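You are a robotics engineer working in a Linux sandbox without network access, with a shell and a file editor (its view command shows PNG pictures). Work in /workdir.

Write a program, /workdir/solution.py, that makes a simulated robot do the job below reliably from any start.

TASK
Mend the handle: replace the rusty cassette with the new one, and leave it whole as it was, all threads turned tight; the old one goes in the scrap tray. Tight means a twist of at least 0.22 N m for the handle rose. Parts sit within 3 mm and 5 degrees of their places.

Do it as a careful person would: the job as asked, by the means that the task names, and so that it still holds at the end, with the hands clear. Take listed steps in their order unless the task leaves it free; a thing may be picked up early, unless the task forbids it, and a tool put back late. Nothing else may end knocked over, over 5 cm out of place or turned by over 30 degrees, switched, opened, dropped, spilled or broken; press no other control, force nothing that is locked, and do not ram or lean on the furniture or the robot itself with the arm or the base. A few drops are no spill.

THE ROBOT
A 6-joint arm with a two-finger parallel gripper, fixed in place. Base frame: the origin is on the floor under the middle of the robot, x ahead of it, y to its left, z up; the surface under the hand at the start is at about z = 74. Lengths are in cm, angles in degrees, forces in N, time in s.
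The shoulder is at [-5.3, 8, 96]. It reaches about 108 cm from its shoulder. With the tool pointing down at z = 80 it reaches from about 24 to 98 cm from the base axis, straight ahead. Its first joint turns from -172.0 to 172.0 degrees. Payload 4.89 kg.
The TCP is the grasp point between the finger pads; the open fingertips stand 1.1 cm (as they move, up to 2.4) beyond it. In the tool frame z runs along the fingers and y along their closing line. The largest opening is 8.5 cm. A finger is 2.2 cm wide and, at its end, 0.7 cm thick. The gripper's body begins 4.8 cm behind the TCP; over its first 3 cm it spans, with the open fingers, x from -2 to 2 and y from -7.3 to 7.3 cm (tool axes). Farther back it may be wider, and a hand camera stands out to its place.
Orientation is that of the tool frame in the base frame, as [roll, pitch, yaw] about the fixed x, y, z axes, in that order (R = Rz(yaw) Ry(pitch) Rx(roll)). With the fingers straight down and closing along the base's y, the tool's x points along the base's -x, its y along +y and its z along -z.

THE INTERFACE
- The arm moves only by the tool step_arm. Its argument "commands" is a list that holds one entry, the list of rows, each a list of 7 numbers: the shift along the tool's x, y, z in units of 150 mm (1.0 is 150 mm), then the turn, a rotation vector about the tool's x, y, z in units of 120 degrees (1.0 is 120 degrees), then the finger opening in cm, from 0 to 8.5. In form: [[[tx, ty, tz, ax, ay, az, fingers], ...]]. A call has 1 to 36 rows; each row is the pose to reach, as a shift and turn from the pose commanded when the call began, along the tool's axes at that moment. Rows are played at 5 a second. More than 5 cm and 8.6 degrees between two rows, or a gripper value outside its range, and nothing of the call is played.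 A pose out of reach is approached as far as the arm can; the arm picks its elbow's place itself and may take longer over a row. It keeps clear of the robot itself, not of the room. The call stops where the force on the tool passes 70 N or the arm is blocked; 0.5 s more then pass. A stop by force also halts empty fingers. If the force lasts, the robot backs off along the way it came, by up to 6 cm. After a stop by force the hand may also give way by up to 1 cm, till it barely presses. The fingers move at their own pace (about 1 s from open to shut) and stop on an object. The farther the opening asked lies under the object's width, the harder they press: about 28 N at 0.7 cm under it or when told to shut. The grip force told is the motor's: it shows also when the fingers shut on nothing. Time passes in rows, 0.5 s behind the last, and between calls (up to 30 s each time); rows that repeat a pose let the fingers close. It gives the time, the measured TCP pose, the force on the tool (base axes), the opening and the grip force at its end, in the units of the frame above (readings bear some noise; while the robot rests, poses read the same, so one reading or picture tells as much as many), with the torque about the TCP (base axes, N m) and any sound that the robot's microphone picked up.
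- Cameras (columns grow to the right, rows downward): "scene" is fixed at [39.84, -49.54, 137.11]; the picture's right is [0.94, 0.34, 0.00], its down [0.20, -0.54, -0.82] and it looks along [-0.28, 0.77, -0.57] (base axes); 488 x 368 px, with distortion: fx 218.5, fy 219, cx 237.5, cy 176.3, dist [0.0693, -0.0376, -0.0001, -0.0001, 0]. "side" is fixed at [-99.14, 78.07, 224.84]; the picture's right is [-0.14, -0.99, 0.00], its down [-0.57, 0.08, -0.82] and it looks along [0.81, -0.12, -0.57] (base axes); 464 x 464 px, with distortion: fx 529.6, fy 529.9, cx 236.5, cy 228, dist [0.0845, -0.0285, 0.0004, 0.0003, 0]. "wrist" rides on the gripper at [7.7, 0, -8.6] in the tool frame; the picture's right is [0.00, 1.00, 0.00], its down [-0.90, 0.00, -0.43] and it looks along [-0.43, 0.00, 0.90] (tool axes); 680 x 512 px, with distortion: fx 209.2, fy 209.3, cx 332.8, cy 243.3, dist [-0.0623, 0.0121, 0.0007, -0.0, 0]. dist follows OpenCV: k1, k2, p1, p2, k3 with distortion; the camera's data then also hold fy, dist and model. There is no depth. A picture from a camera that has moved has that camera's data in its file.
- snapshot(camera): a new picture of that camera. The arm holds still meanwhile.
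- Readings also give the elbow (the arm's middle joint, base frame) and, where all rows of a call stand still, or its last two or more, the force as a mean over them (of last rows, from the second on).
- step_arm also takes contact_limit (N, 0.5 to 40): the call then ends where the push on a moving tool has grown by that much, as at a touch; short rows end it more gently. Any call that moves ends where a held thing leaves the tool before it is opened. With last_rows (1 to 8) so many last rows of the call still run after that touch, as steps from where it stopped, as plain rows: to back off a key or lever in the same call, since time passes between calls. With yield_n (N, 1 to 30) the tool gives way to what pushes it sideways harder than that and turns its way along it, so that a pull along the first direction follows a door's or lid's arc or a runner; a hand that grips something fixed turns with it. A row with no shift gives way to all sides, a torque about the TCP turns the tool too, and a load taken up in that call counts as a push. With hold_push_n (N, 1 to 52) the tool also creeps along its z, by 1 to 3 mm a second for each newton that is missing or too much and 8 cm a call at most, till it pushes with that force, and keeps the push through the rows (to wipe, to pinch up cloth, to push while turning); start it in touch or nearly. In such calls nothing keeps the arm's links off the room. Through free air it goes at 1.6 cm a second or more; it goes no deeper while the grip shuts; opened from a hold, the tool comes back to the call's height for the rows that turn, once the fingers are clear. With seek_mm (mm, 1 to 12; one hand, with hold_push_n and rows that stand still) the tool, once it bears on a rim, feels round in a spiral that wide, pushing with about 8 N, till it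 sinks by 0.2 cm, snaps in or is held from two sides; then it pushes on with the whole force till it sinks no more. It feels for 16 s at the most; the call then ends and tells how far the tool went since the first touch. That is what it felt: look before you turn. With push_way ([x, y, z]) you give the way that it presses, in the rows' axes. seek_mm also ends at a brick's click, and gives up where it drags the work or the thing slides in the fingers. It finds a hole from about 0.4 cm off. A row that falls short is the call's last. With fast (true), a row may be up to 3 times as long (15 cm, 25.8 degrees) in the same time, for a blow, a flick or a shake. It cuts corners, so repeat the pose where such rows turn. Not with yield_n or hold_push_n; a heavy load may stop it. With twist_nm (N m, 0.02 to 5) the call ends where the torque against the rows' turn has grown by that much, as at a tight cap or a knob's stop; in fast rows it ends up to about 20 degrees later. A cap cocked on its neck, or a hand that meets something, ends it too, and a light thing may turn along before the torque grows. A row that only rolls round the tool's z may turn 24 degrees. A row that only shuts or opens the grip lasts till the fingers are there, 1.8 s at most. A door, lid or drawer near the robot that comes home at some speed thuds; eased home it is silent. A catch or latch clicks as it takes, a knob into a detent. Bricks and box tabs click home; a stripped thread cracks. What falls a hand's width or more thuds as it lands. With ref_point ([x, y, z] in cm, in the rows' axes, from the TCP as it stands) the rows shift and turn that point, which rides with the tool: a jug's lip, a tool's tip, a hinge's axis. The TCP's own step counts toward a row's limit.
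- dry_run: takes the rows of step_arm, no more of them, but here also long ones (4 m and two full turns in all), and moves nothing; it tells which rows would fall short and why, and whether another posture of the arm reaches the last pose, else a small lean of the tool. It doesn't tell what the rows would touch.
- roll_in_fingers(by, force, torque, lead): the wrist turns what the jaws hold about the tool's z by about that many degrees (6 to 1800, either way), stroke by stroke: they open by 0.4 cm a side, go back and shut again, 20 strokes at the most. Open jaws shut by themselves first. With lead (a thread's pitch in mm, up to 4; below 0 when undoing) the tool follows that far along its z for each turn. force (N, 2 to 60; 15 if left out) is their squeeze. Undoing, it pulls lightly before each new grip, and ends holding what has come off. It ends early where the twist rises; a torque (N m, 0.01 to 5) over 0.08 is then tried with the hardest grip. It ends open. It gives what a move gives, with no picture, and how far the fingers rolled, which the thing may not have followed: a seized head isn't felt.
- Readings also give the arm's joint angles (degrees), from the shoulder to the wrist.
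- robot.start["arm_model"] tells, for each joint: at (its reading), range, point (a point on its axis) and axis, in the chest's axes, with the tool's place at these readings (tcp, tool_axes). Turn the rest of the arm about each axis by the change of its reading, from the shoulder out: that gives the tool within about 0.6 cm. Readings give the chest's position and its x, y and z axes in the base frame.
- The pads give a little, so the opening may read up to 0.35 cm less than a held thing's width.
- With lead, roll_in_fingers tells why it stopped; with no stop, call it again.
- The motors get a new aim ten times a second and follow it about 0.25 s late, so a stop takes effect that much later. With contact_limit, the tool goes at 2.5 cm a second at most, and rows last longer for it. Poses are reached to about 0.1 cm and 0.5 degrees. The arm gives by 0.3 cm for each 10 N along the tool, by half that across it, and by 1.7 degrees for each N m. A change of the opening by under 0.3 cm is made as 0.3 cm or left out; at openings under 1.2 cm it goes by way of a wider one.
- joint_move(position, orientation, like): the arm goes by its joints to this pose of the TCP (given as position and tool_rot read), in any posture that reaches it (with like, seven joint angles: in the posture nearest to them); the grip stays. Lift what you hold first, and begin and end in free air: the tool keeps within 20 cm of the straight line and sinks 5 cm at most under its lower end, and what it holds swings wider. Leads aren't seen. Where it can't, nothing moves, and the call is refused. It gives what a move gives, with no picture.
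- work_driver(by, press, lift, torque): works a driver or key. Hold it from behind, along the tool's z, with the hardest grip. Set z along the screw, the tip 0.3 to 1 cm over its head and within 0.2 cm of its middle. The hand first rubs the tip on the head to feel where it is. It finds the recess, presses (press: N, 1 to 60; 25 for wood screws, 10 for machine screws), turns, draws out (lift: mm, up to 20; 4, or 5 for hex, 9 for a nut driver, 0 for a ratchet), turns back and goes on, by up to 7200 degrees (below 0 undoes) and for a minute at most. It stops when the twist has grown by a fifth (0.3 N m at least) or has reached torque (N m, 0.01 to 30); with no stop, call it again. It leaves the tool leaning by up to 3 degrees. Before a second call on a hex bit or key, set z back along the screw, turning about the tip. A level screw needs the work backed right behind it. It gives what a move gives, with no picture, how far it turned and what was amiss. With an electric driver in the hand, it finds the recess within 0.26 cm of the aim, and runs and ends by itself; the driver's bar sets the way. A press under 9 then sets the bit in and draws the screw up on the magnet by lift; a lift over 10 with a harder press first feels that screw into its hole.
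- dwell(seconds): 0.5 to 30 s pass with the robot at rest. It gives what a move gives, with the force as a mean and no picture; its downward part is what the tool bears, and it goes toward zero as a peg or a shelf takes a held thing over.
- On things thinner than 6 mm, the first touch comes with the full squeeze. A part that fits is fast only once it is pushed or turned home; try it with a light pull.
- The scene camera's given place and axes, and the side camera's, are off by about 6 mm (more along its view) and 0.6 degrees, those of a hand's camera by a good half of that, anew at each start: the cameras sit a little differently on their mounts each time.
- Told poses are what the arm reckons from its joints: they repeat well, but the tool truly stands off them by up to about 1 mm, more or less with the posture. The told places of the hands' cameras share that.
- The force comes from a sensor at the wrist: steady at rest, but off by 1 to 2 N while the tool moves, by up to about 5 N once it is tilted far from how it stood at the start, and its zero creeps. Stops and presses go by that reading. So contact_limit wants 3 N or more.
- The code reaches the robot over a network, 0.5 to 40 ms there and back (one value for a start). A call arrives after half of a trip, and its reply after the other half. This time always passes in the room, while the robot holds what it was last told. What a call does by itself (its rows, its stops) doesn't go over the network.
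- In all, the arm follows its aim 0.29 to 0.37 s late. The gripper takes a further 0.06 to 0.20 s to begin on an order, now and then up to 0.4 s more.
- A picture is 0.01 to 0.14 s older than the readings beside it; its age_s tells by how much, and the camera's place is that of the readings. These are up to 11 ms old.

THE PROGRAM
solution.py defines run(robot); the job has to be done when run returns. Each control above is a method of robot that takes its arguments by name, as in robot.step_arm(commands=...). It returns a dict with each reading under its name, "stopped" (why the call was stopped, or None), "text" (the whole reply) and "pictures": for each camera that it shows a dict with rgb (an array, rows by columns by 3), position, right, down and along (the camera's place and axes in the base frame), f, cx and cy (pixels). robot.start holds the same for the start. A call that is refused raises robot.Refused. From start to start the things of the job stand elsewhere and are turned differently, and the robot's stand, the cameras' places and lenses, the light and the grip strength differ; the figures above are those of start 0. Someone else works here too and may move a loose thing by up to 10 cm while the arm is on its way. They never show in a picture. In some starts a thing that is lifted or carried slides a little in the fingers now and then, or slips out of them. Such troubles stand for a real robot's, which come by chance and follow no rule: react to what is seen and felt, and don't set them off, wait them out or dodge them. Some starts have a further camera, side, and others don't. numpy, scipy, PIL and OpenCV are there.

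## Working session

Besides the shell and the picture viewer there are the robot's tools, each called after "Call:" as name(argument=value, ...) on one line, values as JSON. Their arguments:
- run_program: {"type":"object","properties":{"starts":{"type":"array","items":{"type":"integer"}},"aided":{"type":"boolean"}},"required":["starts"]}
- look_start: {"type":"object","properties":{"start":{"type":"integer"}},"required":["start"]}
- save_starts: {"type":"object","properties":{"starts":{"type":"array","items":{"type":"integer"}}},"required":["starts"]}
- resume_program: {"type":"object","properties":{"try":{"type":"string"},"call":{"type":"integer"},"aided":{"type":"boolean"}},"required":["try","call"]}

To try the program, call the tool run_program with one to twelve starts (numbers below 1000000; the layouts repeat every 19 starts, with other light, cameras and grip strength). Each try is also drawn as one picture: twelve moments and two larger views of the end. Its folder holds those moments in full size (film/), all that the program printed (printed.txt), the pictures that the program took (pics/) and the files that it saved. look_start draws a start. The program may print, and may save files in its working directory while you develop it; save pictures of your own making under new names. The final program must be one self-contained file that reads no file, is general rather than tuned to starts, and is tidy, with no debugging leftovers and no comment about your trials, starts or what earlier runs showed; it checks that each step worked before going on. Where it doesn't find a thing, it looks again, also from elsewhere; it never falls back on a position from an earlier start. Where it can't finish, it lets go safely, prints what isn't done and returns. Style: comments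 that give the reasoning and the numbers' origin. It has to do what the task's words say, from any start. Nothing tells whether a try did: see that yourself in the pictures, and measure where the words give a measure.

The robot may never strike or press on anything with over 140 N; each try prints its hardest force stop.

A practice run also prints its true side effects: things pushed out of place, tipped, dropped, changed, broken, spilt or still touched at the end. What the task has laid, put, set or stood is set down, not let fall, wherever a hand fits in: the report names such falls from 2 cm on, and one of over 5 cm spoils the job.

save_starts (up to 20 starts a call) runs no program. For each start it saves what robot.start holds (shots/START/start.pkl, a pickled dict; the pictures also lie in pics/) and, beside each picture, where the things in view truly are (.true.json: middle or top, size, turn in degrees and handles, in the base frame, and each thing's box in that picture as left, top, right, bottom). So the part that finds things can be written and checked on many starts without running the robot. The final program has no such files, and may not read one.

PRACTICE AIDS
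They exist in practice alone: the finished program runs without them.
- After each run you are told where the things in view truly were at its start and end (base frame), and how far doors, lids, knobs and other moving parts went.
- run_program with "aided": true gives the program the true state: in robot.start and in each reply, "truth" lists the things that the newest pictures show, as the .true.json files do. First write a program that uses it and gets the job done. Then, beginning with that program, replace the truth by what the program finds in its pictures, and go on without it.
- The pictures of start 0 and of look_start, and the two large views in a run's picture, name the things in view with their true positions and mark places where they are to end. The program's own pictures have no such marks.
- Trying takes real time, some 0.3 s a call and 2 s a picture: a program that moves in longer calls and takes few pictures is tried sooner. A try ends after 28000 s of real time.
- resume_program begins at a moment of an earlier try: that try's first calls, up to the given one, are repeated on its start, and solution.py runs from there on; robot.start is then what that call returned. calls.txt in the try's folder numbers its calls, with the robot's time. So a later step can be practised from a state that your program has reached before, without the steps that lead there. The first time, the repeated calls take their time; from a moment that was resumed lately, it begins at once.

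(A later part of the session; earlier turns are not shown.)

```bash
cd /workdir && cat src/g_eye.py
```

```text
class Surveyor:
    """Finds the door and the parts with the hand camera, and moves the hand about above them."""

    def __init__(self, robot):
        self.robot, self.arm = robot, Arm(robot)
        self.bench, self.mount, self.white = None, np.zeros(6), None
        self.load = np.zeros((0, 3))        # hull of the held part, in the tool's axes

    def look(self):
        picture = self.robot.snapshot(camera="wrist")["pictures"]["wrist"]
        view = View(picture, (*self.arm.measured, self.arm.reading["gripper_width"]), self.mount)
        if self.bench:
            self.bench.note(view)
        return view

    def look_from(self, tcp, axes):
        if not self.bench:
            self.arm.move(tcp, axes, rest=1)
            return self.look()
        # Empty fingers are spread, so as to hide less.
        self.travel(tcp, axes, rest=1, opening=None if self.arm.held_width else 8.5)
        return self.look()

    def travel(self, tcp, axes, rest=0, opening=None):
        """Go to this pose or as low over it as is safe.

        The empty hand crosses at one height. A load is carried slowly and follows the ground, so
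        that it neither falls far nor strikes hard if it slips.
        """
        arm = self.arm
        opening = opening or arm.opening
        ground = self.bench.ground(margin=1.0)
        body = np.concatenate([hand_points(arm.opening), hand_points(opening), self.load])
        spare, slope, step, limits = (1.2, 0.8, 0.5, {"contact_limit": 15}) if arm.held_width else (1.8, 0, 3.0, {})
        for extra in (0.0, 1.5, 3.0):       # where something is met, try again higher
            places, turned = map(np.array, zip((arm.tcp, arm.axes), *arm.path(tcp, axes, 0.5, 4.0)))
            points = np.concatenate([placed(body, places, turned), arm.housings(places, turned)], 1)
            need = places[:, 2] + spare + extra - gap(points, ground)
            need[-1] = max(need[-1], tcp[2]) if arm.held_width else need[-1]
            steps = np.arange(len(need))
            heights = (need - slope * np.abs(steps - steps[:, None])).max(1)
            if heights[0] > arm.tcp[2] + 0.05 and arm.to_height(heights[0], step=step, **limits):
                continue
            arm.opening = opening
            if arm.held_width:
                places[:, 2] = np.maximum(heights, arm.tcp[2] - slope * steps)
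                stopped = arm.follow(list(zip(places, turned))[1:], rest, **limits)
            else:
                stopped = arm.move(vec(*tcp[:2], max(tcp[2], heights[-1])), axes, step=step, rest=rest)
            if not stopped:
                return arm.settle()
            arm.resync()
        raise Dropped

    def touch(self, point, heading, force=4.0):
        """Lower the fingertips, 2.6 cm apart, onto what lies near this point; the height they find."""
        arm = self.arm
        tcp = point + fingertip(2.6) * UP
        self.travel(tcp, tool_axes(heading), opening=2.6)
        arm.open(2.6)
        arm.to_height(min(tcp[2] + 1.3, arm.tcp[2]), step=0.5, contact_limit=force)
        arm.to_height(tcp[2] - 1.0, step=0.15, contact_limit=force)
        height = arm.measured[0][2] - fingertip(2.6)
        arm.to_height(arm.tcp[2] + 1.5)
        arm.settle()
        return height

    # ---- the door

    def spot_door(self):
        """The middle of the door's top to a centimetre or so, as (x, y, z, yaw), and a view of it."""
        arm, start = self.arm, self.robot.start
        views = [View(picture, (*arm.measured, 8.5) if name == "wrist" else None)
                 for name, picture in start["pictures"].items()]
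        high = max(arm.tcp[2], 103.0)       # over the leaflet's top
        arm.to_height(high)
        tried = []

        def likeliest():
            found = [c for c in door_candidates(views, arm.base, 105, 1.0)
                     if all(np.hypot(*np.subtract(c[1:3], old)) > 8 for old in tried)]
            return found[0] if found else (0.0, *arm.tcp[:2], 0.0)

        for attempt in range(6):
            score, x, y, _ = likeliest()
            if score < 0.4 or attempt:      # nothing convincing: look all round from here
                middle = arm.outward(arm.tcp)
                views += [self.look_from(arm.tcp, tool_axes(middle + swing, -30)) for swing in (-110, -35, 35, 110)]
            else:
                middle = arm.outward(arm.tcp)
                swing = np.clip(wrap(bearing(vec(x, y, 0) - arm.tcp) - middle), -130, 130)
                views.append(self.look_from(arm.tcp, tool_axes(middle + swing, -30)))
            score, x, y, _ = likeliest()
            tried.append((x, y))
            if score < 0.25:
                continue
            way = unit(vec(x, y, 0) - arm.base * (1, 1, 0))
            views.append(self.look_from(vec(x, y, high) - 17 * way, tool_axes(bearing(way), -20)))
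            score, x, y, yaw = door_candidates(views[-1:], (x, y), 30, 0.5)[0]
            if score > 0.5:
                return vec(x, y, 78.4, yaw), views[-1]
        raise Failed("the door was not found")

    def survey(self):
        """Measure the door and the camera's true mount together, from views that differ in heading and pitch."""
        door, view = self.spot_door()
        door = fit_door([view], door, False)[0]
        rough, views = Bench(door, self.arm.base), [view]
        for x, y, z, swing, pitch in ((0, -9, 13, 0, -25), (3, -3, 12, -80, 0), (0, -2, 13, 0, 0),
                                      (-3, -3, 12, 80, 0), (-5, -3, 11.5, 75, 20)):
            side = np.sign(np.linalg.det(rough.axes))
            views.append(self.look_from(rough.at(side * x, y, z), tool_axes(rough.front + swing, pitch)))
        door = fit_door(views, fit_door(views, door, False)[0], True, 1.0)[0]
        top = door[:3] + (level_grid((0, 0), 5, 0.5, 0).reshape(-1, 3) * (1.8, 1, 1)) @ rot("z", door[3]).T
        self.white = np.median(np.concatenate([view.colours(top)[view.sees(top)] for view in views]), 0)

        # The spindle stands 4 cm off the middle, and the lever points to the far end.
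        ends = rot("z", door[3] + vec(0, 180)[:, None])
        feet = door[:3] - 4 * ends[:, :, 0]
        end = np.argmax(agreement(ROSE, views, self.white, feet + 0.9 * UP, ends, 1.5)
                        + agreement(LEVER, views, self.white, feet + ends @ vec(5, 0, 5.85), ends, 1.5))
        door[3] += 180 * end
        self.bench = Bench(vec(*feet[end], door[3]), self.arm.base)

        # Pictures tell height poorly, so it is felt; that also settles the camera's place along its view.
        self.arm.move(self.bench.at(9, -4.4, 12), tool_axes(self.bench.front))
        door[2] = self.touch(self.bench.at(9, -4.4, 0), self.bench.front)
        self.arm.to_height(door[2] + 10)
        door, self.mount, share = fit_door(views, door, True)
        if share < 0.7:
            raise Failed("the door's edges are not where they should be")
        self.bench = Bench(vec(*door[:3] - 4 * rot("z", door[3])[:, 0], door[3]), self.arm.base)
        for view in views:
            view.remount(self.mount)
            self.bench.note(view)
        return views

    # ---- the parts

    def on_spindle(self, part, centres, axes):
        hole = centres + axes @ (ELBOW - 2.5 * UP if part.shape is LEVER else 0 * UP)
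        return (np.linalg.norm((hole - self.bench.origin)[..., :2], axis=-1) < 0.7) & (tilt(axes) % 150 < 30)

    def scorer(self, part, views):
        """Agreement with the pictures, less a little for sinking into things, hovering, or lying on strangers."""
        ground, strange = self.bench.ground(part, supports=True), self.bench.strangers() * (part.shape is not TRAY) > 0

        def score(centres, axes, sigma):
            hull = placed(part.shape.hull[::2], centres, axes)
            over = gap(hull, ground)
            hover = np.where(self.on_spindle(part, centres, axes), 0, np.clip(over - 0.2, 0, 2))
            return (agreement(part.shape, views, self.white, centres, axes, sigma, 2 if sigma > 2 else 1)
                    - 0.2 * np.clip(-over - 0.15, 0, 2) - 0.1 * hover
                    - 0.3 * self.bench.lookup(strange, hull[:, ::8]).mean(-1))

        return score

    def likely_cells(self, part, views, centre, radius, wrong):
        """Places on the table or the door where some view shows the part's colour."""
        cells = level_grid(centre, radius, 0.5, 0).reshape(-1, 3)
        cells[:, 2] = self.bench.ground(part, supports=True)(cells) + 0.8
        likely = np.max([view.sample(view.project(cells), evidence(view, part.shape.colour, self.white, 4))[:, 2]
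                         + view.sees(cells) - 1 for view in views], 0) > -0.7
        likely &= (self.bench.lookup(self.bench.strangers(), cells) == 0) | (part.shape is TRAY)
        for place in wrong:
            likely &= np.linalg.norm((cells - place)[:, :2], axis=-1) > 5
        return cells[likely] if likely.any() else centre[None]

    def guesses(self, part, cells, count):
        """Random poses that rest on the bench at these places."""
        ground = self.bench.ground(part, supports=True)
        centres = cells[RANDOM.integers(len(cells), size=count)] + RANDOM.uniform(-0.4, 0.4, (count, 3))
        kind, (roll, pitch, yaw) = RANDOM.random(count), RANDOM.uniform(-180, 180, (3, count))
        if part.shape is TRAY:
            roll, pitch = 0 * roll, 0 * pitch
        elif part.shape is LEVER:       # on its side, hanging by its neck, or propped up anyhow
            roll, pitch = np.where(kind < 0.4, 90 * np.sign(roll), roll * 0.7), np.where(kind % 0.2 < 0.1, 0, pitch / 4)
        else:                           # on either face, on its rim, or propped up anyhow
            roll, pitch = np.select([kind < 0.2, kind < 0.3, kind < 0.4], [0, 180, 90], roll), 0 * pitch
        axes = rot("xyz", np.stack([roll, pitch, yaw], -1))
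        centres[:, 2] -= gap(placed(part.shape.hull[::2], centres, axes), ground)
        if part.shape is not TRAY:      # or caught on the spindle
            few = slice(count // 20)
            lean = RANDOM.normal(size=(count // 20, 3)) * (7, 7, 0)
            axes[few] = turn(lean) @ rot("z", yaw[few, None]) @ rot("x", 180.0 * (kind[few, None] < 0.15))
            centres[few] = self.bench.origin + RANDOM.uniform(part.seat, part.seat + 4, (count // 20, 1)) * UP
            centres[few] -= axes[few] @ ELBOW * (part.shape is LEVER)
        return centres, axes

    def refine(self, part, views, centres, axes, stages, level=False):
        turns = {LEVER: (30, 8, 8), TRAY: (0, 0, 8)}.get(part.shape, (25, 25, 0))
        if level or part.shape is TRAY:
            return climb(self.scorer(part, views), centres, axes, stages, vec(1, 1, 0), turns * UP)
        return climb(self.scorer(part, views), centres, axes, stages, np.ones(3), vec(*turns))

    def find(self, part, views, centre, radius, wrong=()):
        """The best pose within `radius` of `centre` and away from `wrong` places, as (centre, axes, score)."""
        score, kept = self.scorer(part, views), []
        cells = self.likely_cells(part, views, centre, radius, wrong)
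        for _ in range(20 if part.shape is LEVER else 5):
            centres, axes = self.guesses(part, cells, 10000)
            best = np.argsort(-score(centres, axes, 4))[:300]
            kept.append((centres[best], axes[best]))
        centres, axes = map(np.concatenate, zip(*kept))
        # One pose for each place and lean, lest the best guess crowd out the rest.
        order = np.argsort(-score(centres, axes, 4))
        oblong = part.shape in (LEVER, TRAY)
        keys = np.hstack([centres / 0.8, axes[:, :, 2] / 0.4, axes[:, :, 0] / 0.2 * oblong])[order]
        order = order[np.unique(np.round(keys), axis=0, return_index=True)[1]]
        return self.refine(part, views, centres[order], axes[order],
                           [(4, 0.6, 200, 3), (2, 0.3, 80, 3), (1, 0.15, 16, 4), (0.6, 0.06, 3, 6)])

    def views_of(self, point, slanting=False):
        """Views from different sides, high enough to pass over a part in any position."""
        swings, ahead, pitch = ((-95, -30, 30, 95), -5.0, -20) if slanting else ((-80, 0, 80), 1.5, 0)
        headings = self.bench.front + vec(*swings)
        if wrap(bearing(-self.arm.axes[:, 0]) - self.bench.front) > 0:
            headings = headings[::-1]
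        tcp = vec(*point[:2], self.bench.origin[2] + 10.5 - 2 * slanting)
        return [self.look_from(tcp + rot("z", heading) @ vec(ahead, 0, 0), tool_axes(heading, pitch))
                for heading in headings]

    def wide_views(self, high):
        """Views that cover the bench round the door, the strip behind it included."""
        bench, stops = self.bench, ((-8, -10, 60), (0, 3, 90), (6, -16, 0), (22, -8, -60), (12, 3, -90))
        return [self.look_from(bench.at(x, y, high), tool_axes(bench.front + swing)) for x, y, swing in stops]

    def settled(self, part, views, centre, axes):
        """What lies nearly level on level ground does lie level, at its height; returns centre and axes."""
        if part.shape is RUSTY and axes[2, 2] < 0:      # scrap has no wrong side
            axes = axes @ rot("x", 180)
        ground = self.bench.ground(part, supports=True)
        even = np.ptp(ground(placed(1.1 * part.shape.hull, centre, axes))) < 0.1
        if part.shape not in (LEVER, TRAY) and min(tilt(axes), 180 - tilt(axes)) < (20 if even else 8):
            axes = rot("x", 180.0 * (axes[2, 2] < 0))
            over = gap(placed(part.shape.hull, centre, axes), ground)
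            if self.on_spindle(part, centre, axes):
                centre = vec(*self.bench.origin[:2], centre[2] - over * (over < 0.4))
                axes = rot("z", self.bench.yaw) @ axes
            elif abs(over) < 0.4:
                centre, axes, _ = self.refine(part, views, (centre - over * UP)[None], axes[None],
                                              [(0.6, 0.1, 1, 5)], level=True)
        return centre, axes

    def blots(self, part, views):
        """Places on the table where the views agree that something unknown lies, the largest first."""
        bench = self.bench
        cells = bench.cells + 0.8 * UP
        seen = np.array([view.sees(cells) & view.not_under_door(cells) for view in views])
        green = np.array([is_green(view.colours(cells)) for view in views])
        blot = (seen.sum(0) > 1) & ~(seen & green).any(0) & (bench.ground(part, 1.5)(cells) < bench.table + 0.1)
        blot &= np.linalg.norm((cells - self.arm.base)[..., :2], axis=-1) < 92
        _, _, sizes, middles = cv2.connectedComponentsWithStats(np.uint8(blot))
        return [cells[tuple(np.int32(middles[k, ::-1]))] for k in np.argsort(-sizes[:, 4]) if k and sizes[k, 4] > 6]

    def sights(self, part):
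        """Close sights (views, centre, axes, score): near where the part was last, then on the whole bench."""
        last, tried = part.centre, []
        for high in (0, 12, 18)[last is None:]:
            views = self.wide_views(high) if high else self.views_of(last)
            middle, radius = (self.bench.at(8, -3, 0), 38) if high else (last, 18)
            centre, axes, score = self.find(part, views, middle, radius, tried)
            if not high and np.linalg.norm((centre - last)[:2]) < 5:
                yield views, centre, axes, score
            for place in [centre] + self.blots(part, views)[:3]:
                if all(np.linalg.norm((place - other)[:2]) > 3 for other in tried):
                    tried.append(place)
                    close = self.views_of(place, slanting=True)
                    yield close, *self.find(part, close, place, 4)

    def search(self, part):
        """Find a part anew. A doubtful sight must beat three others, and a poor one all of them."""
        part.state, found = "lost", []
        for views, centre, axes, score in self.sights(part):
            found.append((score, *self.settled(part, views, centre, axes)))
            score, centre, axes = max(found, key=lambda sight: sight[0])
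            if score > (SURE if len(found) < 4 else LIKELY):
                break
        if score < FAINT:
            raise Failed(f"the {part.name} was not found")
        part.lies(centre, axes)

    def confirm(self, part):
        """Check from above that a part still lies as believed, and correct its place."""
        if part.shape is LEVER:
            views = self.views_of(part.centre)
            axes = part.axes @ rot("x", np.linspace(-40, 40, 9)[:, None])
            centre, axes, score = self.refine(part, views, np.tile(part.centre, (9, 1)), axes,
                                              [(2, 0.3, 9, 3), (1, 0.15, 4, 4), (0.6, 0.06, 2, 6)])
        else:
            views = [self.look_from(part.centre + 6.5 * UP, tool_axes(self.bench.front))]
            centres = level_grid(part.centre, 1.5, 0.15, part.centre[2]).reshape(-1, 3)
            centre, axes, score = self.refine(part, views, centres, np.tile(part.axes, (len(centres), 1, 1)),
                                              [(1.2, 0.2, 20, 2), (0.6, 0.06, 4, 4)], level=True)
        if score > LIKELY:
            part.lies(*self.settled(part, views, centre, axes))
        return score > LIKELY

    def locate(self, part):
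        if part.state == "lost" or part.state == "loose" and not self.confirm(part):
            self.search(part)

    def square_yaw(self, part, view):
        """Turn the cassette's axes to its square hole, the centre being allowed a little play."""
        spins = part.axes @ rot("z", np.repeat(np.arange(0, 90, 5.0), 25)[:, None])
        centres = np.tile(level_grid(part.centre, 0.12, 0.06, part.centre[2]).reshape(-1, 3), (18, 1))
        part.axes = climb(lambda c, a, sigma: agreement(SQUARE_HOLE, [view], self.white, c, a, sigma),
                          centres, spins, [(0.6, 0.04, 6, 4)], vec(1, 1, 0), 80 * UP)[1]
```

```bash
cd /workdir && head -c 29000 src/h_job.py
```

```text
HOPELESS = 6.0      # the cost of a grasp from which a part cannot be turned upright


class Mender(Surveyor):
    """Takes the handle apart and builds it up again."""

    def __init__(self, robot):
        super().__init__(robot)
        # grip: where the TCP stands when the fingertips are 1 mm over the part's foot (the lever is
        # held at its elbow). spare: how much higher it may be held. seat and top: heights of its origin
        # and of its upper face when mounted. park: its place on the door meanwhile.
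        self.lever = Part("lever", LEVER, 1.9, (-4.8, 0, -0.05), 0.8, seat=5.85, park=(11.5, -3.1))
        self.rose = Part("rose", ROSE, 5.2, (0, 0, 1.45), 0.6, seat=0.9, top=1.7, park=(6.2, 0))
        self.bush = Part("bush", BUSH, 1.8, (0, 0, 2.18), 0.3, seat=1.8, top=1.4, park=(-3.6, -3.6))
        self.rusty = Part("rusty cassette", RUSTY, 3.8, (0, 0, 1.97), 0.3, seat=0.8, top=1.2)
        self.cassette = Part("new cassette", CASSETTE, 3.8, (0, 0, 1.97), 0.3, seat=0.8, top=1.2)
        self.held = None            # the held part, with its centre and axes in the tool's axes
        self.strokes_due = 4        # the rose's thread is 3.2 turns long, and a stroke is 240 degrees

    # ---- choosing poses

    def choose(self, part, tcps, axes, costs, width, back=0.0):
        """The cheapest of these tool poses that is in reach and leaves the hand clear, or None."""
        arm, bench = self.arm, self.bench
        headings = arm.angles(tcps, axes)[:, 0]
        costs = costs + np.abs(wrap(headings - bench.front)) / 360 + 0.05 * RANDOM.random(len(tcps))
        for missed in part.missed:      # a grasp within 25 degrees of one that failed
            costs += 1.5 * ((axes * missed).sum((1, 2)) > 2.81)
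        fine = arm.reaches(tcps + UP, axes) & (np.abs(headings - arm.outward(arm.wrist(tcps, axes)[0])) < 160)
        tight, roomy = bench.ground(part, 0.15), bench.ground(part, 0.7)
        spread = hand_points(width + part.play)
        points = np.concatenate([hand_points(width), spread, spread - back * UP])
        best = None
        for k in np.flatnonzero(fine)[np.argsort(costs[fine])]:
            if best is not None and costs[k] > costs[best]:
                break
            hand = np.concatenate([placed(points, tcps[k], axes[k]), arm.housings(tcps[k], axes[k])])
            if gap(hand, tight) > 0:
                costs[k] += 0.6 * (gap(hand, roomy) < 0)
                if best is None or costs[k] < costs[best]:
                    best = k
        return best

    def true_grasps(self, part):
        """Grasps along the part's own axis, which leave it ready for the spindle: TCPs, axes, costs."""
        spins = (0, 180) if part is self.lever else range(0, 360, 10)
        spin, higher = (grid.ravel() for grid in np.meshgrid(spins, np.linspace(0, part.spare, 4)))
        lean = part.axes
        if part is self.lever and tilt(lean) < 25 and abs(lean[2, 0]) < 0.06:
            lean = rot("z", bearing(lean[:, 0]))        # the pads themselves bring a hanging neck plumb
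        axes = lean @ rot("z", spin[:, None]) @ DOWN
        tcps = part.centre + (part.grip + higher[:, None] * UP) @ lean.T
        costs = 1.5 * higher / part.spare + 2 * np.abs(axes[:, 2, 1]) + (part is self.lever) * spin / 90
        return tcps, axes, costs, lean

    def makeshift_grasps(self, part):
        """Grasps across a part that lies badly: TCPs, axes, costs and the width between the pads."""
        if part is self.lever:      # anywhere on the bar
            grid = np.meshgrid(np.arange(-2.5, 5, 1.0), (0, 180), range(-40, 41, 20), range(-20, 21, 10))
            along, spin, pitch, roll = (values.ravel() for values in grid)
            bar = part.axes[:, 0]
            level = rot("yz", (-np.degrees(np.arcsin(bar[2])), bearing(bar)))
            axes = level @ rot("z", spin[:, None]) @ DOWN @ rot("yx", np.stack([pitch, roll], -1))
            tcps = part.centre + along[:, None] * bar - (fingertip(1.9) - 0.8) * axes[:, :, 2]
            fine = axes[:, 2, 2] < -0.7
            return tcps[fine], axes[fine], (np.abs(along) / 5 + np.abs(pitch) / 20 + np.abs(roll) / 20)[fine], 1.9
        # The pads close on a point just under the rim's upper edge, `depth` from their end and `aside`
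        # from their middle. The bush offers its sleeve or its flange, whichever is up.
        normal = part.axes[:, 2]
        width, level = part.width, (part.shape.hull[:, 2].max() - 0.15) * normal[2]
        if part is self.bush and normal[2] < 0.7:
            width, level = 3.7, -0.5
        headings = np.arange(0, 360, 10.0) if abs(normal[2]) > 0.98 else bearing(normal) + vec(0, 180)
        grid = np.meshgrid(headings, [*range(-50, 61, 10), 66], (-0.8, -0.4, 0, 0.4, 0.8), (0.3, 0.5, 0.8, 1.2))
        heading, pitch, aside, depth = (values.ravel() for values in grid)
        axes = rot("z", heading[:, None]) @ DOWN @ rot("y", pitch[:, None])
        tcps = (part.centre + level * normal - aside[:, None] * axes[:, :, 0]
                - (fingertip(width) - depth)[:, None] * axes[:, :, 2])
        # The pitch at which the hand would hold the part upright, and how far that is beyond its range.
        across, _, along = (normal @ axes).T
        upright = np.degrees(np.arctan2(across, -along))
        beyond = np.abs(upright - np.clip(upright, -50, 70))
        costs = np.where(beyond < 67, beyond / 30 + np.abs(pitch) / 200, HOPELESS + np.abs(pitch) / 10)
        if width < 2:       # the pads' corners must stay off the bush's flange
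            costs += 20 * (level + depth * along - aside * across - 1.1 * np.abs(across) < -0.35)
        return tcps, axes, costs + np.abs(aside) / 2 + (1.2 - depth), width

    # ---- taking and laying

    def take(self, part, tcp, axes, width, part_axes):
        arm = self.arm
        back = tcp - 2.0 * axes[:, 2]
        self.travel(back, axes, opening=width + part.play)
        arm.open(width + part.play)
        if part is self.cassette and tilt(part_axes) < 45 and not self.on_spindle(part, part.centre, part.axes):
            self.square_yaw(part, self.look())
            part_axes = part.axes
        part.missed.append(axes)
        if arm.move(back, step=0.5, contact_limit=5) or arm.move(tcp, step=0.4, contact_limit=5):
            if np.linalg.norm(arm.measured[0] - tcp) > 0.2:
                raise Dropped
        tcp = arm.measured[0]
        if not arm.grip(width):
            raise Dropped
        centre = axes.T @ (part.centre - tcp) * (1, 0, 1)       # the pads have centred it
        self.held, part.state, part.missed = (part, centre, axes.T @ part_axes), "held", []
        self.load = placed(part.shape.hull, *self.held[1:])

    def let_go(self):
        """Open a little, so that the fingers push nothing aside, and draw back."""
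        arm = self.arm
        width = arm.held_width or arm.reading["gripper_width"]
        self.held, self.load = None, np.zeros((0, 3))
        arm.open(min(max(width, arm.opening) + 1.3, 8.5))
        arm.to_height(arm.tcp[2] + 2.5, step=1.5)

    def abandon(self):
        """Lower what may still be held till it touches something, and let go."""
        with suppress(Dropped):
            if self.arm.held_width:
                self.arm.to_height(self.bench.table, step=0.4, contact_limit=5)
        self.let_go()

    def poses_for(self, centres, part_axes):
        """The tool poses that give the held part these poses."""
        _, centre, axes = self.held
        turned = part_axes @ axes.T
        return centres - turned @ centre, turned

    def lay(self, centres, part_axes, costs):
        """Set the held part down in the best of these poses."""
        arm, part = self.arm, self.held[0]
        tcps, axes = self.poses_for(centres, part_axes)
        k = self.choose(part, tcps, axes, costs, arm.held_width)
        if k is None:
            raise Failed(f"there is no room to put down the {part.name}")
        self.travel(tcps[k], axes[k])
        # It may have slid down in the fingers or drooped, so the last stretch is felt.
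        height = tcps[k, 2]
        arm.to_height(min(arm.tcp[2], height + 2.5), step=2)
        arm.to_height(min(arm.tcp[2], height + 0.8), step=0.4, contact_limit=8)
        arm.to_height(height - 0.5, step=0.2, contact_limit=4)
        part.lies(np.broadcast_to(centres, tcps.shape)[k], part_axes[k])
        self.let_go()

    def lay_level(self, point):
        """Set the held round part down upright, at any heading."""
        part = self.held[0]
        spins = rot("z", np.arange(0, 360, 10.0)[:, None])
        swing = wrap(self.arm.angles(*self.poses_for(point, spins))[:, 0] - bearing(-self.arm.axes[:, 0]))
        self.lay(point - part.shape.hull[:, 2].min() * UP, spins, np.abs(swing) / 720)

    def park_lever(self):
        """The bar lies across the door, and the neck hangs over its edge.

        A neck that sticks out sideways swings down when let go, which rolls the bar 1.5 cm its way.
        """
        bench = self.bench
        roll = np.arange(-180, 180, 5.0)
        part_axes = rot("xz", np.stack([roll, np.full_like(roll, bench.front)], -1))
        centres = bench.at(*self.lever.park, 0.95) + 1.5 * part_axes[:, :, 2] * (1, 1, 0)
        self.lay(centres, part_axes, np.abs(roll) / 30)
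        self.lever.centre, self.lever.axes = bench.at(*self.lever.park, 0.95), rot("z", bench.front)

    def free_spot(self):
        """The roomiest place on the bare table that leaves the arm reach to lean the hand."""
        bench = self.bench
        ground = bench.ground()
        free = bench.bare & (ground(bench.cells) < bench.table + 0.1)
        free = cv2.morphologyEx(free.astype(np.uint8), cv2.MORPH_CLOSE, np.ones((3, 3)))
        room = bench.COARSE * cv2.distanceTransform(np.pad(free, 1), cv2.DIST_L2, 3)[1:-1, 1:-1]
        reach = np.linalg.norm((bench.cells - self.arm.base)[..., :2], axis=-1)
        merit = (np.minimum(room, 11) - np.maximum(reach - 75, 0) - np.maximum(45 - reach, 0)
                 - 0.1 * np.linalg.norm(bench.cells - bench.at(4, 0, 0), axis=-1))
        return bench.cells[np.unravel_index(merit.argmax(), merit.shape)]

    def set_right(self, part):
        """Pick up a part anyhow and lay it down better.

        A disc on its back is taken with the hand leaning one way and let go leaning the other way,
        past its tipping point. Where the hand has no room to lean, it is first moved into the open.
        """
        tcps, axes, costs, width = self.makeshift_grasps(part)
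        k = self.choose(part, tcps, axes, costs, width, 2.0)
        if k is None:
            raise Failed(f"the {part.name} lies where the hand cannot take it")
        self.take(part, tcps[k], axes[k], width, part.axes)
        if part is self.lever:
            return self.park_lever()
        heading, pitch = (values.ravel() for values in np.meshgrid(range(0, 360, 15), range(-55, 76, 5)))
        hands = rot("z", heading[:, None]) @ DOWN @ rot("y", pitch[:, None])
        # A fingertip may reach the table first; the part then has the last millimetres to fall.
        _, centre, held_axes = self.held
        part_low, hand_low = ((hands[:, 2] @ (points - centre).T).min(1) for points in (self.load, hand_points(width)))
        fall = np.maximum(part_low - hand_low + 0.1, 0)
        leans = tilt(hands @ held_axes) if costs[k] < HOPELESS else 180 - tilt(hands @ held_axes)
        self.lay(self.free_spot() + (fall - part_low)[:, None] * UP, hands @ held_axes, leans / 10 + fall)
        part.state = "lost"

    def fetch(self, part):
        """Get the part into the hand, upright and free of the spindle's catch or thread."""
        for _ in range(5):
            self.locate(part)
            tcps, axes, costs, lean = self.true_grasps(part)
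            k = self.choose(part, tcps, axes, costs, part.width, 2.0) if tilt(part.axes) < 42 else None
            if k is not None:
                break
            self.set_right(part)
        else:
            raise Failed(f"the {part.name} could not be set upright")
        self.take(part, tcps[k], axes[k], part.width, lean)
        if self.on_spindle(part, part.centre, part.axes):
            if part is self.rose:
                self.unscrew()
            # Slowly at first: the lever's catch lets go at about 10 N.
            if self.arm.to_height(self.arm.tcp[2] + 1.0, step=0.25, contact_limit=30):
                raise Dropped

    # ---- the spindle

    def unscrew(self):
        """Turn the held rose anticlockwise, following its 1 mm pitch, till a light pull lifts it."""
        arm = self.arm
        tcp = vec(*self.bench.origin[:2], arm.tcp[2])
        middle = arm.outward(tcp)
        for _ in range(9):
            if self.strokes_due <= 0 and not arm.to_height(arm.tcp[2] + 0.6, step=0.15, contact_limit=7):
                return
            arm.open(6.3)
            arm.move(tcp, tool_axes(middle - 120), swing=8 if tilt(arm.axes @ DOWN) > 1 else 20)
            if not arm.grip(self.rose.width):
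                raise Dropped
            tcp = tcp + 0.067 * UP
            arm.move(tcp, tool_axes(middle + 120), swing=20)
            self.strokes_due -= 1
            self.held = self.rose, self.held[1] * UP, DOWN
        raise Failed("the rose does not come off")

    def thread(self, part):
        """Lower the held part over the spindle. The chamfer guides it in from 2 mm and 6 degrees off."""
        arm, bench = self.arm, self.bench
        spins = {self.lever: [0], self.cassette: range(0, 360, 90)}.get(part, range(0, 360, 10))
        part_axes = rot("z", bench.yaw + vec(*spins)[:, None])
        seat = bench.origin + part.seat * UP
        offset = ELBOW * (part is self.lever)
        tcps, axes = self.poses_for(seat - part_axes @ offset + 0.1 * UP, part_axes)
        k = self.choose(part, tcps, axes, np.zeros(len(tcps)), part.width)
        if k is None:
            raise Failed(f"there is no room to fit the {part.name}")
        self.travel(tcps[k], axes[k], rest=1)
        over = vec(*tcps[k, :2], arm.tcp[2])
        # If it stops on the tip, it has slid or turned in the fingers: try to either side.
        tries = [(0, 0), (0.3, 0), (-0.3, 0), (0.55, 0), (-0.55, 0)]
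        if part is self.cassette:
            tries[1:] = [(0, 13), (0, -13), (0.3, 0), (-0.3, 0), (0, 26), (0, -26), (0, 39), (0, -39)]
        for aside, spin in tries:
            if aside or spin:
                arm.to_height(over[2])
                swing = rot("z", spin)
                arm.move(seat + swing @ (over + aside * axes[k, :, 0] - seat), swing @ axes[k], rest=1)
            arm.to_height(tcps[k, 2] - 0.3, step=0.2, contact_limit=15)
            if arm.measured[0][2] < tcps[k, 2] + 1.3:
                part.centre, part.axes = seat - part_axes[k] @ offset, part_axes[k]
                return True
        return False

    def sits_at(self, part, top):
        """Press the mounted part home with the fingertips, and tell if its face stands this high."""
        part.state = "mounted"
        height = self.touch(self.bench.at(0, 0, top), bearing(-self.arm.axes[:, 0]), 6.0) - self.bench.origin[2]
        return -0.17 < height - top < 0.22

    def tighten(self):
        """Screw the rose down. Twice the twist asked for is well under what makes the pads slip."""
        arm, rose = self.arm, self.rose
        arm.open(6.3)
        tcp = self.bench.at(0, 0, rose.seat + 0.2) + rose.grip
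        self.travel(tcp, tool_axes(arm.outward(tcp)))
        arm.move(tcp, step=0.5, contact_limit=5)
        for _ in range(4):      # a call ends after a minute, tight or not
            arm.reading = self.robot.roll_in_fingers(by=1620, force=20, lead=1.0, torque=0.45)
            arm.resync()
            tight = "torque asked for" in (arm.reading["stopped"] or "")
            if tight:
                break
        arm.opening = 6.3
        arm.to_height(arm.tcp[2] + 2.5, step=1.5)
        return tight

    # ---- the steps; each tells whether it worked

    def take_off(self, part):
        self.fetch(part)
        if part is self.lever:
            self.park_lever()
        else:
            self.lay_level(self.bench.at(*part.park, 0))
        return self.confirm(part)

    def scrap(self, part):
        tray = self.bench.tray

        def in_tray():
            self.locate(part)
            self.locate(tray)
            return (np.abs((part.centre - tray.centre) @ tray.axes) < (5.5, 4, 2.5)).all()

        try:
            self.fetch(part)
        except Failed:      # it may have slipped into a corner of the tray, out of the fingers' reach
            if self.held or not in_tray():
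                raise
            return True
        self.locate(tray)
        self.lay_level(tray.centre + 0.4 * UP)
        return in_tray()

    def put_on(self, part):
        arm = self.arm
        self.fetch(part)
        if not self.thread(part):       # lay it down, to take it afresh
            if part is self.lever:
                self.park_lever()
            else:
                self.lay_level(self.free_spot())
            return False
        if part is self.lever:          # its catch takes at 22 to 29 N
            arm.heard = ""
            for force in (20, 15, 12):
                if "snap" not in arm.heard:
                    arm.to_height(arm.tcp[2] - 0.8, step=0.12, contact_limit=force)
            arm.resync()
            self.let_go()
            part.state = "mounted"
            return "snap" in arm.heard
        arm.resync()
        self.let_go()
        if part is self.rose:           # loose, it rests on the thread's start, 3 mm high
            return self.sits_at(part, part.top + 0.3) and self.tighten() and self.sits_at(part, part.top)
        return self.sits_at(part, part.top)

    def persist(self, step, part):
        for _ in range(7):
            try:
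                if step(part):
                    return
            except Dropped:
                print(f"The {part.name} is not in the hand; looking for it.")
                if self.held:
                    part.centre = self.arm.measured[0] + self.arm.axes @ self.held[1]
                self.robot.dwell(seconds=1.0)
                self.arm.resync()
                self.abandon()
            part.state = "lost"
        raise Failed(f"the {part.name} could not be handled")

    def prepare(self):
        views = self.survey()
        bench = self.bench
        bench.parts = [self.lever, self.rose, self.bush, self.rusty, self.cassette]
        for part in bench.parts[:4]:
            part.axes, part.state = rot("z", bench.yaw), "mounted"
            part.centre = bench.at(5.0 * (part is self.lever), 0, part.seat)
        for part in (bench.tray, self.cassette):
            centre, axes, score = self.find(part, views, bench.at(8, -3, 0), 38)
            if score > LIKELY:
                part.lies(*self.settled(part, views, centre, axes))
            else:
                self.search(part)

    def withdraw(self):
        """Put down what is still held, and lift the hand clear."""
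        if self.held:
            part, centre, axes = self.held
            with suppress(Dropped):
                if not self.on_spindle(part, self.arm.tcp + self.arm.axes @ centre, self.arm.axes @ axes):
                    self.travel(self.free_spot() + 8 * UP, tool_axes(self.bench.front))
            self.abandon()
        if self.bench:
            self.travel(self.bench.at(4, -14, 18), tool_axes(self.bench.front))


def run(robot):
    job = Mender(robot)
    steps = [("take off the lever", job.take_off, job.lever),
             ("unscrew the rose", job.take_off, job.rose),
             ("take off the bush", job.take_off, job.bush),
             ("put the rusty cassette in the scrap tray", job.scrap, job.rusty),
             ("fit the new cassette", job.put_on, job.cassette),
             ("put back the bush", job.put_on, job.bush),
             ("screw the rose tight", job.put_on, job.rose),
             ("push the lever home", job.put_on, job.lever)]
    try:
        job.prepare()
        while steps:
            job.persist(*steps[0][1:])
            print("Done:", steps.pop(0)[0])
    except (Failed, Dropped, robot.Refused) as trouble:
        print(f"Stopped: {trouble}. Not done:", "; ".join(step[0] for step in steps))
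    try:
        job.withdraw()
    except (Dropped, robot.Refused):
        print("The hand could not be drawn clear.")
```

```bash
cd /workdir && tail -c +29001 src/h_job.py
```

```text
(no output)
```

```bash
cd /workdir && cat ed.py bench.py t6.py t7.py t10.py src/z_debug.py src/y_drops.py; cat v/set.txt | head -50; wc -l v/set.txt
```

```text
def sub(p,a,b):
    p='/workdir/src/'+p; s=open(p).read(); assert s.count(a)==1,(p,s.count(a),a); open(p,'w').write(s.replace(a,b))
def between(p,a,b,new):
    p='/workdir/src/'+p; s=open(p).read(); i=s.index(a); j=s.index(b,i); open(p,'w').write(s[:i]+new+s[j:])
# bench.py TAG [glob...]: redo find() on dumps in two processes, print a table
from t12 import *
from multiprocessing import Pool
cv2.setNumThreads(1)
def one(f):
    d=loadd(f); m=surveyor(d); p=m.P[d['name']]; b=m.bench
    for v in d["vs"]: b.note(v)
    t=d['truth']; r=m.find(p,d['vs'],d['centre'],d['radius'])
    def e(r): return np.linalg.norm(r[0]+r[1]@{LEVER:vec(.75,0,-1.25),TRAY:vec(0,0,1.5)}.get(p.shape,0*UP)-t['centre'])
    within=np.abs(np.subtract(t['centre'],d['centre'])[:2]).max()<d['radius']
    return f,d['radius'],within,d['result'][2],e(d['result']),r[2],e(r),tilt(r[1]),t['tilt'],b.axes.T@(r[0]-b.origin),b.axes.T@(t['centre']-b.origin),r
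def line(r): return f"{r[0][5:-4]:42s} r{r[1]:<2} {'in ' if r[2] else 'out'} was {r[3]:.2f}/{r[4]:4.1f} now {r[5]:.2f}/{r[6]:4.1f} tilt {r[7]:3.0f}/{r[8]:<3} {r[9].round(1)} {r[10].round(1) if r[6]>1 else ''}"
if __name__=='__main__':
    fs=sys.argv[2:]
    if not fs: fs=open('v/set.txt').read().split()
    with Pool(2) as P: R=P.map(one,fs,1)
    pickle.dump(R,open(f'v/bench_{sys.argv[1]}.pkl','wb'))
    for r in R: print(line(r))
from dev import *
def loadd(f):
    d=load(f); vs=[]
    for pic,clear in d['views']:
        v=View(pic,None,d['mount']); v.clear=clear.astype(np.float32); vs.append(v)
    d['vs']=vs; return d
if __name__=='__main__':
    d=loadd('runs/022_start3/d007_find_scrap_tray.pkl')
    t=d['truth']; c=vec(*t['centre'])-1.5*UP+vec(-.2,.06,0); R=rot('z',t['yaw'])
    ims=[draw(v,TRAY,c,R,half=90,zoom=2) for v in d['vs']]
    ims+=[draw(v,TRAY,*d['result'][:2],half=90,zoom=2) for v in d['vs']]
    save('v/tray.png',grid(ims,4))
from t6 import *
class FakeArm: pass
def surveyor(d):
    s=Mender.__new__(Mender); s.arm=FakeArm(); s.arm.base=d['base']; s.mount=d['mount']; s.white=d['white']
    s.bench=Bench(d['door'],d['base']); s.bench.seen=d['seen']; s.bench.bare=d['bare']
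    class R: start={'chest position':[0,0,0],'arm_model':{'point':[d['base']]},'position':[0,0,0],'tool_rot':[180,0,180]}
    m=Mender(R); m.bench=s.bench; m.mount=s.mount; m.white=s.white
    m.bench.parts=[m.lever,m.rose,m.bush,m.rusty,m.cassette]
    m.P={p.name:p for p in m.bench.parts+[m.bench.tray]}
    for k,(c,a,st) in d['parts'].items(): p=m.P[k]; p.centre,p.axes,p.state=c,a,st
    return m
if __name__=='__main__':
    d=loadd('runs/022_start3/d007_find_scrap_tray.pkl'); m=surveyor(d)
    t=d['truth']; c=vec(*t['centre'])-1.5*UP+vec(-.2,.06,0); R=rot('z',t['yaw'])
    sc=m.scorer(m.bench.tray,d['vs'])
    for sg in (3,1.8,1,.6): print(sg,sc(np.array([c,d['result'][0]]),np.array([R,d['result'][1]]),sg))
    for i in range(3):
        r=m.find(m.bench.tray,d['vs'],d['centre'],d['radius']); print(r[0]-c,bearing(r[1][:,0]),r[2])
from t7 import *
import sys
def show(f,out,half=50,zoom=4):
    d=loadd(f); sh={'lever':LEVER,'rose':ROSE,'bush':BUSH,'rusty cassette':RUSTY,'new cassette':CASSETTE,'scrap tray':TRAY}[d['name']]
    return [draw(v,sh,*d['result'][:2],half=half,zoom=zoom) for v in d['vs']]
if __name__=='__main__':
    ims=[]
    for f in sys.argv[3:]: ims+=show(f,None,int(sys.argv[1]),float(sys.argv[2]))[-3:]
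    save('v/x.png',grid(ims,3))

# ---------------- practice only: logging
import pickle, time as _time, copy as _copy
np.set_printoptions(suppress=True, precision=2, linewidth=200)
NAMES={'lever':'door lever','rose':'handle rose','bush':'nylon bush','rusty cassette':'rusty cassette','new cassette':'cassette','scrap tray':'scrap tray'}
class Log:
    n=0; truth={}; save=True
def _look(self):
    r=self.robot.snapshot(camera="wrist"); Log.n+=1
    view=View(r["pictures"]["wrist"],(*self.arm.measured,self.arm.reading["gripper_width"]),self.mount); view.n=Log.n
    view.truth={o['name']:o for o in r.get('truth') or []}; Log.truth.update(view.truth)
    if self.bench: self.bench.note(view)
    return view
Surveyor.look=_look
def L(self,p): return self.bench.axes.T@(p-self.bench.origin)
def err(self,part,c,A):
    o=Log.truth.get(NAMES[part.name])
    if not o: return ''
    c=c+A@{LEVER:vec(.75,0,-1.25),TRAY:vec(0,0,1.5)}.get(part.shape,0*UP)
    return f"err {self.bench.axes.T@(c-o['centre'])} tilt {tilt(A):.0f}/{o['tilt']}"
def dump(self,tag,part,views,**kw):
    b=self.bench
    pickle.dump(dict(views=[(v.picture,v.clear>.5) for v in views],mount=self.mount,white=self.white,door=vec(*b.origin,b.yaw),base=self.arm.base,seen=b.seen,bare=b.bare,
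        parts={p.name:(p.centre,p.axes,p.state) for p in b.parts+[b.tray]},name=part.name,truth=Log.truth.get(NAMES[part.name]),**kw),open(f'd{Log.n:03d}_{tag}_{part.name.replace(" ","_")}.pkl','wb'))
def wrapm(cls,name,after):
    f=getattr(cls,name)
    def g(self,*a,**k):
        t=_time.process_time(); r=f(self,*a,**k); after(self,r,_time.process_time()-t,*a,**k); return r
    setattr(cls,name,g)
def T(self): return f"[{self.arm.reading['time']:.0f}s #{Log.n}]"
def _find(self,r,dt,part,views,centre,radius,wrong=()):
    print(' ',T(self),'find',part.name,'r',radius,L(self,r[0]),f'tilt {tilt(r[1]):.0f} score {r[2]:.2f}',err(self,part,r[0],r[1]),f'{dt:.0f}s')
    if self.bench.tray.centre is not None and part.centre is not None or r[2]<.4: dump(self,'find',part,views,centre=centre,radius=radius,result=r)
wrapm(Surveyor,'find',_find)
def _refine(self,r,dt,part,views,*a,**k): Log.last=r,views
wrapm(Surveyor,'refine',_refine)
def _confirm(self,r,dt,part):
    if VERBOSE or not r: print(' ',T(self),'confirm',part.name,r,L(self,Log.last[0][0]),f'{Log.last[0][2]:.2f}',err(self,part,*Log.last[0][:2]))
    if not r or part.shape is LEVER: dump(self,'confirm',part,Log.last[1],result=Log.last[0])
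wrapm(Surveyor,'confirm',_confirm)
def _survey(self,r,dt):
    o=Log.truth.get('handle rose'); print(' ',T(self),'door',self.bench.origin,round(self.bench.yaw,1),'mount',self.mount,o and self.bench.origin-o['centre']+[0,0,.9])
wrapm(Surveyor,'survey',_survey)
wrapm(Surveyor,'touch',lambda self,r,dt,p,*a: (VERBOSE or abs(r-p[2])>.12) and print(' ',T(self),f'touch {r-p[2]:+.2f}',self.arm.reading['force']))
def _yaw(self,r,dt,part,view):
    o=Log.truth.get('cassette'); o and print('   yaw err',round(wrap(bearing(part.axes[:,0])-o['yaw'],90),1)); dump(self,'yaw',part,[view],result=(part.centre,part.axes))
wrapm(Surveyor,'square_yaw',_yaw)
def _take(self,r,dt,part,tcp,axes,*a):
    ang=self.arm.angles(tcp,axes)-[self.bench.front,0,0]
    if VERBOSE or np.abs(ang[1:]).max()>1: print(' ',T(self),'took',part.name,ang.round(),'held',self.held[1],'tcp',L(self,self.arm.measured[0]),self.arm.reading['force'],self.arm.reading['gripper_width'])
wrapm(Mender,'take',_take)
wrapm(Mender,'thread',lambda self,r,dt,part: (VERBOSE or not r) and print(' ',T(self),'thread',part.name,r,L(self,self.arm.measured[0]+self.arm.axes@self.held[1]),self.arm.reading['force']))
wrapm(Mender,'lay',lambda self,r,dt,*a: [print('   laid',p.name,f'tilt {tilt(p.axes):.0f}',L(self,p.centre)) for p in self.bench.parts if p.state=='loose' and p.shape is not LEVER and tilt(p.axes)>30])
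import sys as _sys
def _init(self,*a):
    f=_sys._getframe(1); o=f.f_locals.get('self'); arm=getattr(o,'arm',o); r=arm.reading; chain=[]
    while f and f.f_code.co_name!='persist':
        if f.f_code.co_name not in ('g','<genexpr>'): chain.append(f'{f.f_code.co_name}:{f.f_lineno}')
        f=f.f_back
    print(f"   [{r['time']:.0f}s] DROPPED",' '.join(chain[:7]),'|',(r['stopped'] or '')[:100],r['force'],r['gripper_width'],r['position'])
Dropped.__init__=_init
def _play(self,r,dt,poses,**k):
    why=self.reading['stopped'] or ''
    if why and ('contact_limit' not in k or 'changed by as much' not in why or k['contact_limit']==15 and np.abs(poses[-1][0]-poses[0][0])[:2].max()>.1): print(f"   [{self.reading['time']:.0f}s] STOP",why[:150],k,self.reading['force'])
wrapm(Arm,'play',_play)
VERBOSE=False

# ---------------- practice only: lets parts go on purpose while they are carried
class Drops:
    p=0.5; most=2; count={}; rng=np.random.default_rng()
_travel=Surveyor.travel
def _drop_travel(self,tcp,axes,**k):
    arm=self.arm
    if self.held and arm.held_width and Drops.rng.random()<Drops.p and Drops.count.get(self.held[0].name,0)<Drops.most:
        name=self.held[0].name; Drops.count[name]=Drops.count.get(name,0)+1
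        poses=arm.path(tcp,axes,.3,2.)
        share=max(Drops.rng.uniform(-.3,1),0); p,A=poses[int(share*(len(poses)-1))]
        lean=Drops.rng.normal(size=2)*(14,4)
        _travel(self,vec(*p[:2],min(arm.tcp[2],tcp[2])),A@rot('yx',lean))
        print(f"  [{arm.reading['time']:.0f}s] TEST DROP",name,self.bench.axes.T@(arm.tcp-self.bench.origin),lean)
        arm.opening=arm.held_width+.6; arm.held_width=None
        arm.move(arm.tcp+unit((tcp-arm.tcp)*(1,1,0))*1.5,step=.5)
        raise Dropped
    return _travel(self,tcp,axes,**k)
Surveyor.travel=_drop_travel
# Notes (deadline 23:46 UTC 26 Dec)
Door frame: origin spindle, x along lever. Door top z=78.4 (table 74), x -6..14, y +-6. Robot at door (36..56,-56..-76). Leaflet front edge y>=14..23, 26.5 high. Lever rest out of reach.
Stack: backplate r2.2 78.4-78.8; cassette r1.9 78.8-79.6 (square hole ~0.85); bush flange r1.85 79.6-79.8, sleeve r0.9 to 80.8; rose r2.6 78.5-80.1 hole r~.95; lever neck 80.8-85.2, r0.95, length 13.4, 1.7 N. Spindle 0.8 sq, top z 82.9, chamfer .4.
Fingertip beyond TCP: 2.41 @2.6 open, 2.25 @3.8, 2.03 @5.25, 1.1 @8.5.
Lever: pops at 10 N ('heard: pop'), snaps at ~28 N ('heard: snap'); parks stable crosswise on door with neck hanging (rolls 11 deg).
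Rose: pitch 1 mm, ~3.2 turns, rests at +0.3 when free. roll_in_fingers(by>0, lead=1, torque=.45) tightens; pads slip at ~.75 without stripping. Torque readings chatter.
Cassette: 15 N straight push seats it from +-0.2 cm, +-6 deg. Arm sticks +-0.1 cm in small moves; better after >=1 cm approach.
Troubles: new cassette moved 6 cm on approach; slides in fingers; slip-outs (random, not reproduced in replay); cassette can land flipped (underside plain brass).
j6 = j1 - heading (heading = camera->fingers direction). Arm axis at (6,0); worst rose r=90.4 (TCP z<=90.8 with tool down).
runs/023_start18/d007_find_new_cassette.pkl
runs/023_start18/d025_find_new_cassette.pkl
runs/023_start18/d032_find_new_cassette.pkl
runs/023_start2/d010_find_lever.pkl
runs/024_start7/d036_find_rusty_cassette.pkl
runs/025_start0/d016_find_bush.pkl
runs/025_start0/d040_find_rose.pkl
runs/025_start0/d048_find_rose.pkl
runs/025_start0/d057_find_rose.pkl
runs/025_start1/d041_find_rose.pkl
runs/025_start1/d069_find_bush.pkl
runs/025_start1/d083_find_bush.pkl
runs/025_start1/d097_find_bush.pkl
runs/025_start1/d111_find_bush.pkl
runs/025_start1/d125_find_bush.pkl
runs/025_start1/d139_find_bush.pkl
runs/025_start17/d031_find_rose.pkl
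runs/025_start17/d039_find_rose.pkl
runs/025_start17/d062_find_rose.pkl
runs/025_start17/d085_find_bush.pkl
runs/025_start17/d109_find_new_cassette.pkl
runs/025_start17/d129_find_new_cassette.pkl
runs/025_start17/d135_find_new_cassette.pkl
runs/025_start18/d110_find_rose.pkl
runs/025_start18/d133_find_rose.pkl
runs/025_start18/d139_find_rose.pkl
runs/025_start18/d145_find_rose.pkl
runs/025_start18/d159_find_rose.pkl
runs/025_start4/d048_find_rose.pkl
runs/025_start6/d026_find_rose.pkl
runs/025_start6/d067_find_new_cassette.pkl
runs/025_start9/d072_find_new_cassette.pkl
runs/025_start0/d051_find_rose.pkl
runs/025_start18/d165_find_rose.pkl
runs/024_start17/d073_find_lever.pkl
runs/025_start17/d051_find_rose.pkl
runs/025_start0/d043_find_rose.pkl
runs/025_start18/d125_find_rose.pkl
runs/025_start18/d116_find_rose.pkl
runs/025_start18/d122_find_rose.pkl
runs/025_start0/d076_find_bush.pkl
runs/024_start5/d013_find_rose.pkl
runs/024_start17/d013_find_rose.pkl
runs/025_start17/d010_find_lever.pkl
runs/024_start0/d010_find_lever.pkl
runs/025_start0/d088_find_bush.pkl
runs/025_start0/d082_find_bush.pkl
runs/024_start4/d049_find_lever.pkl
runs/025_start7/d068_find_new_cassette.pkl
runs/024_start7/d022_find_rose.pkl
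85 v/set.txt
```

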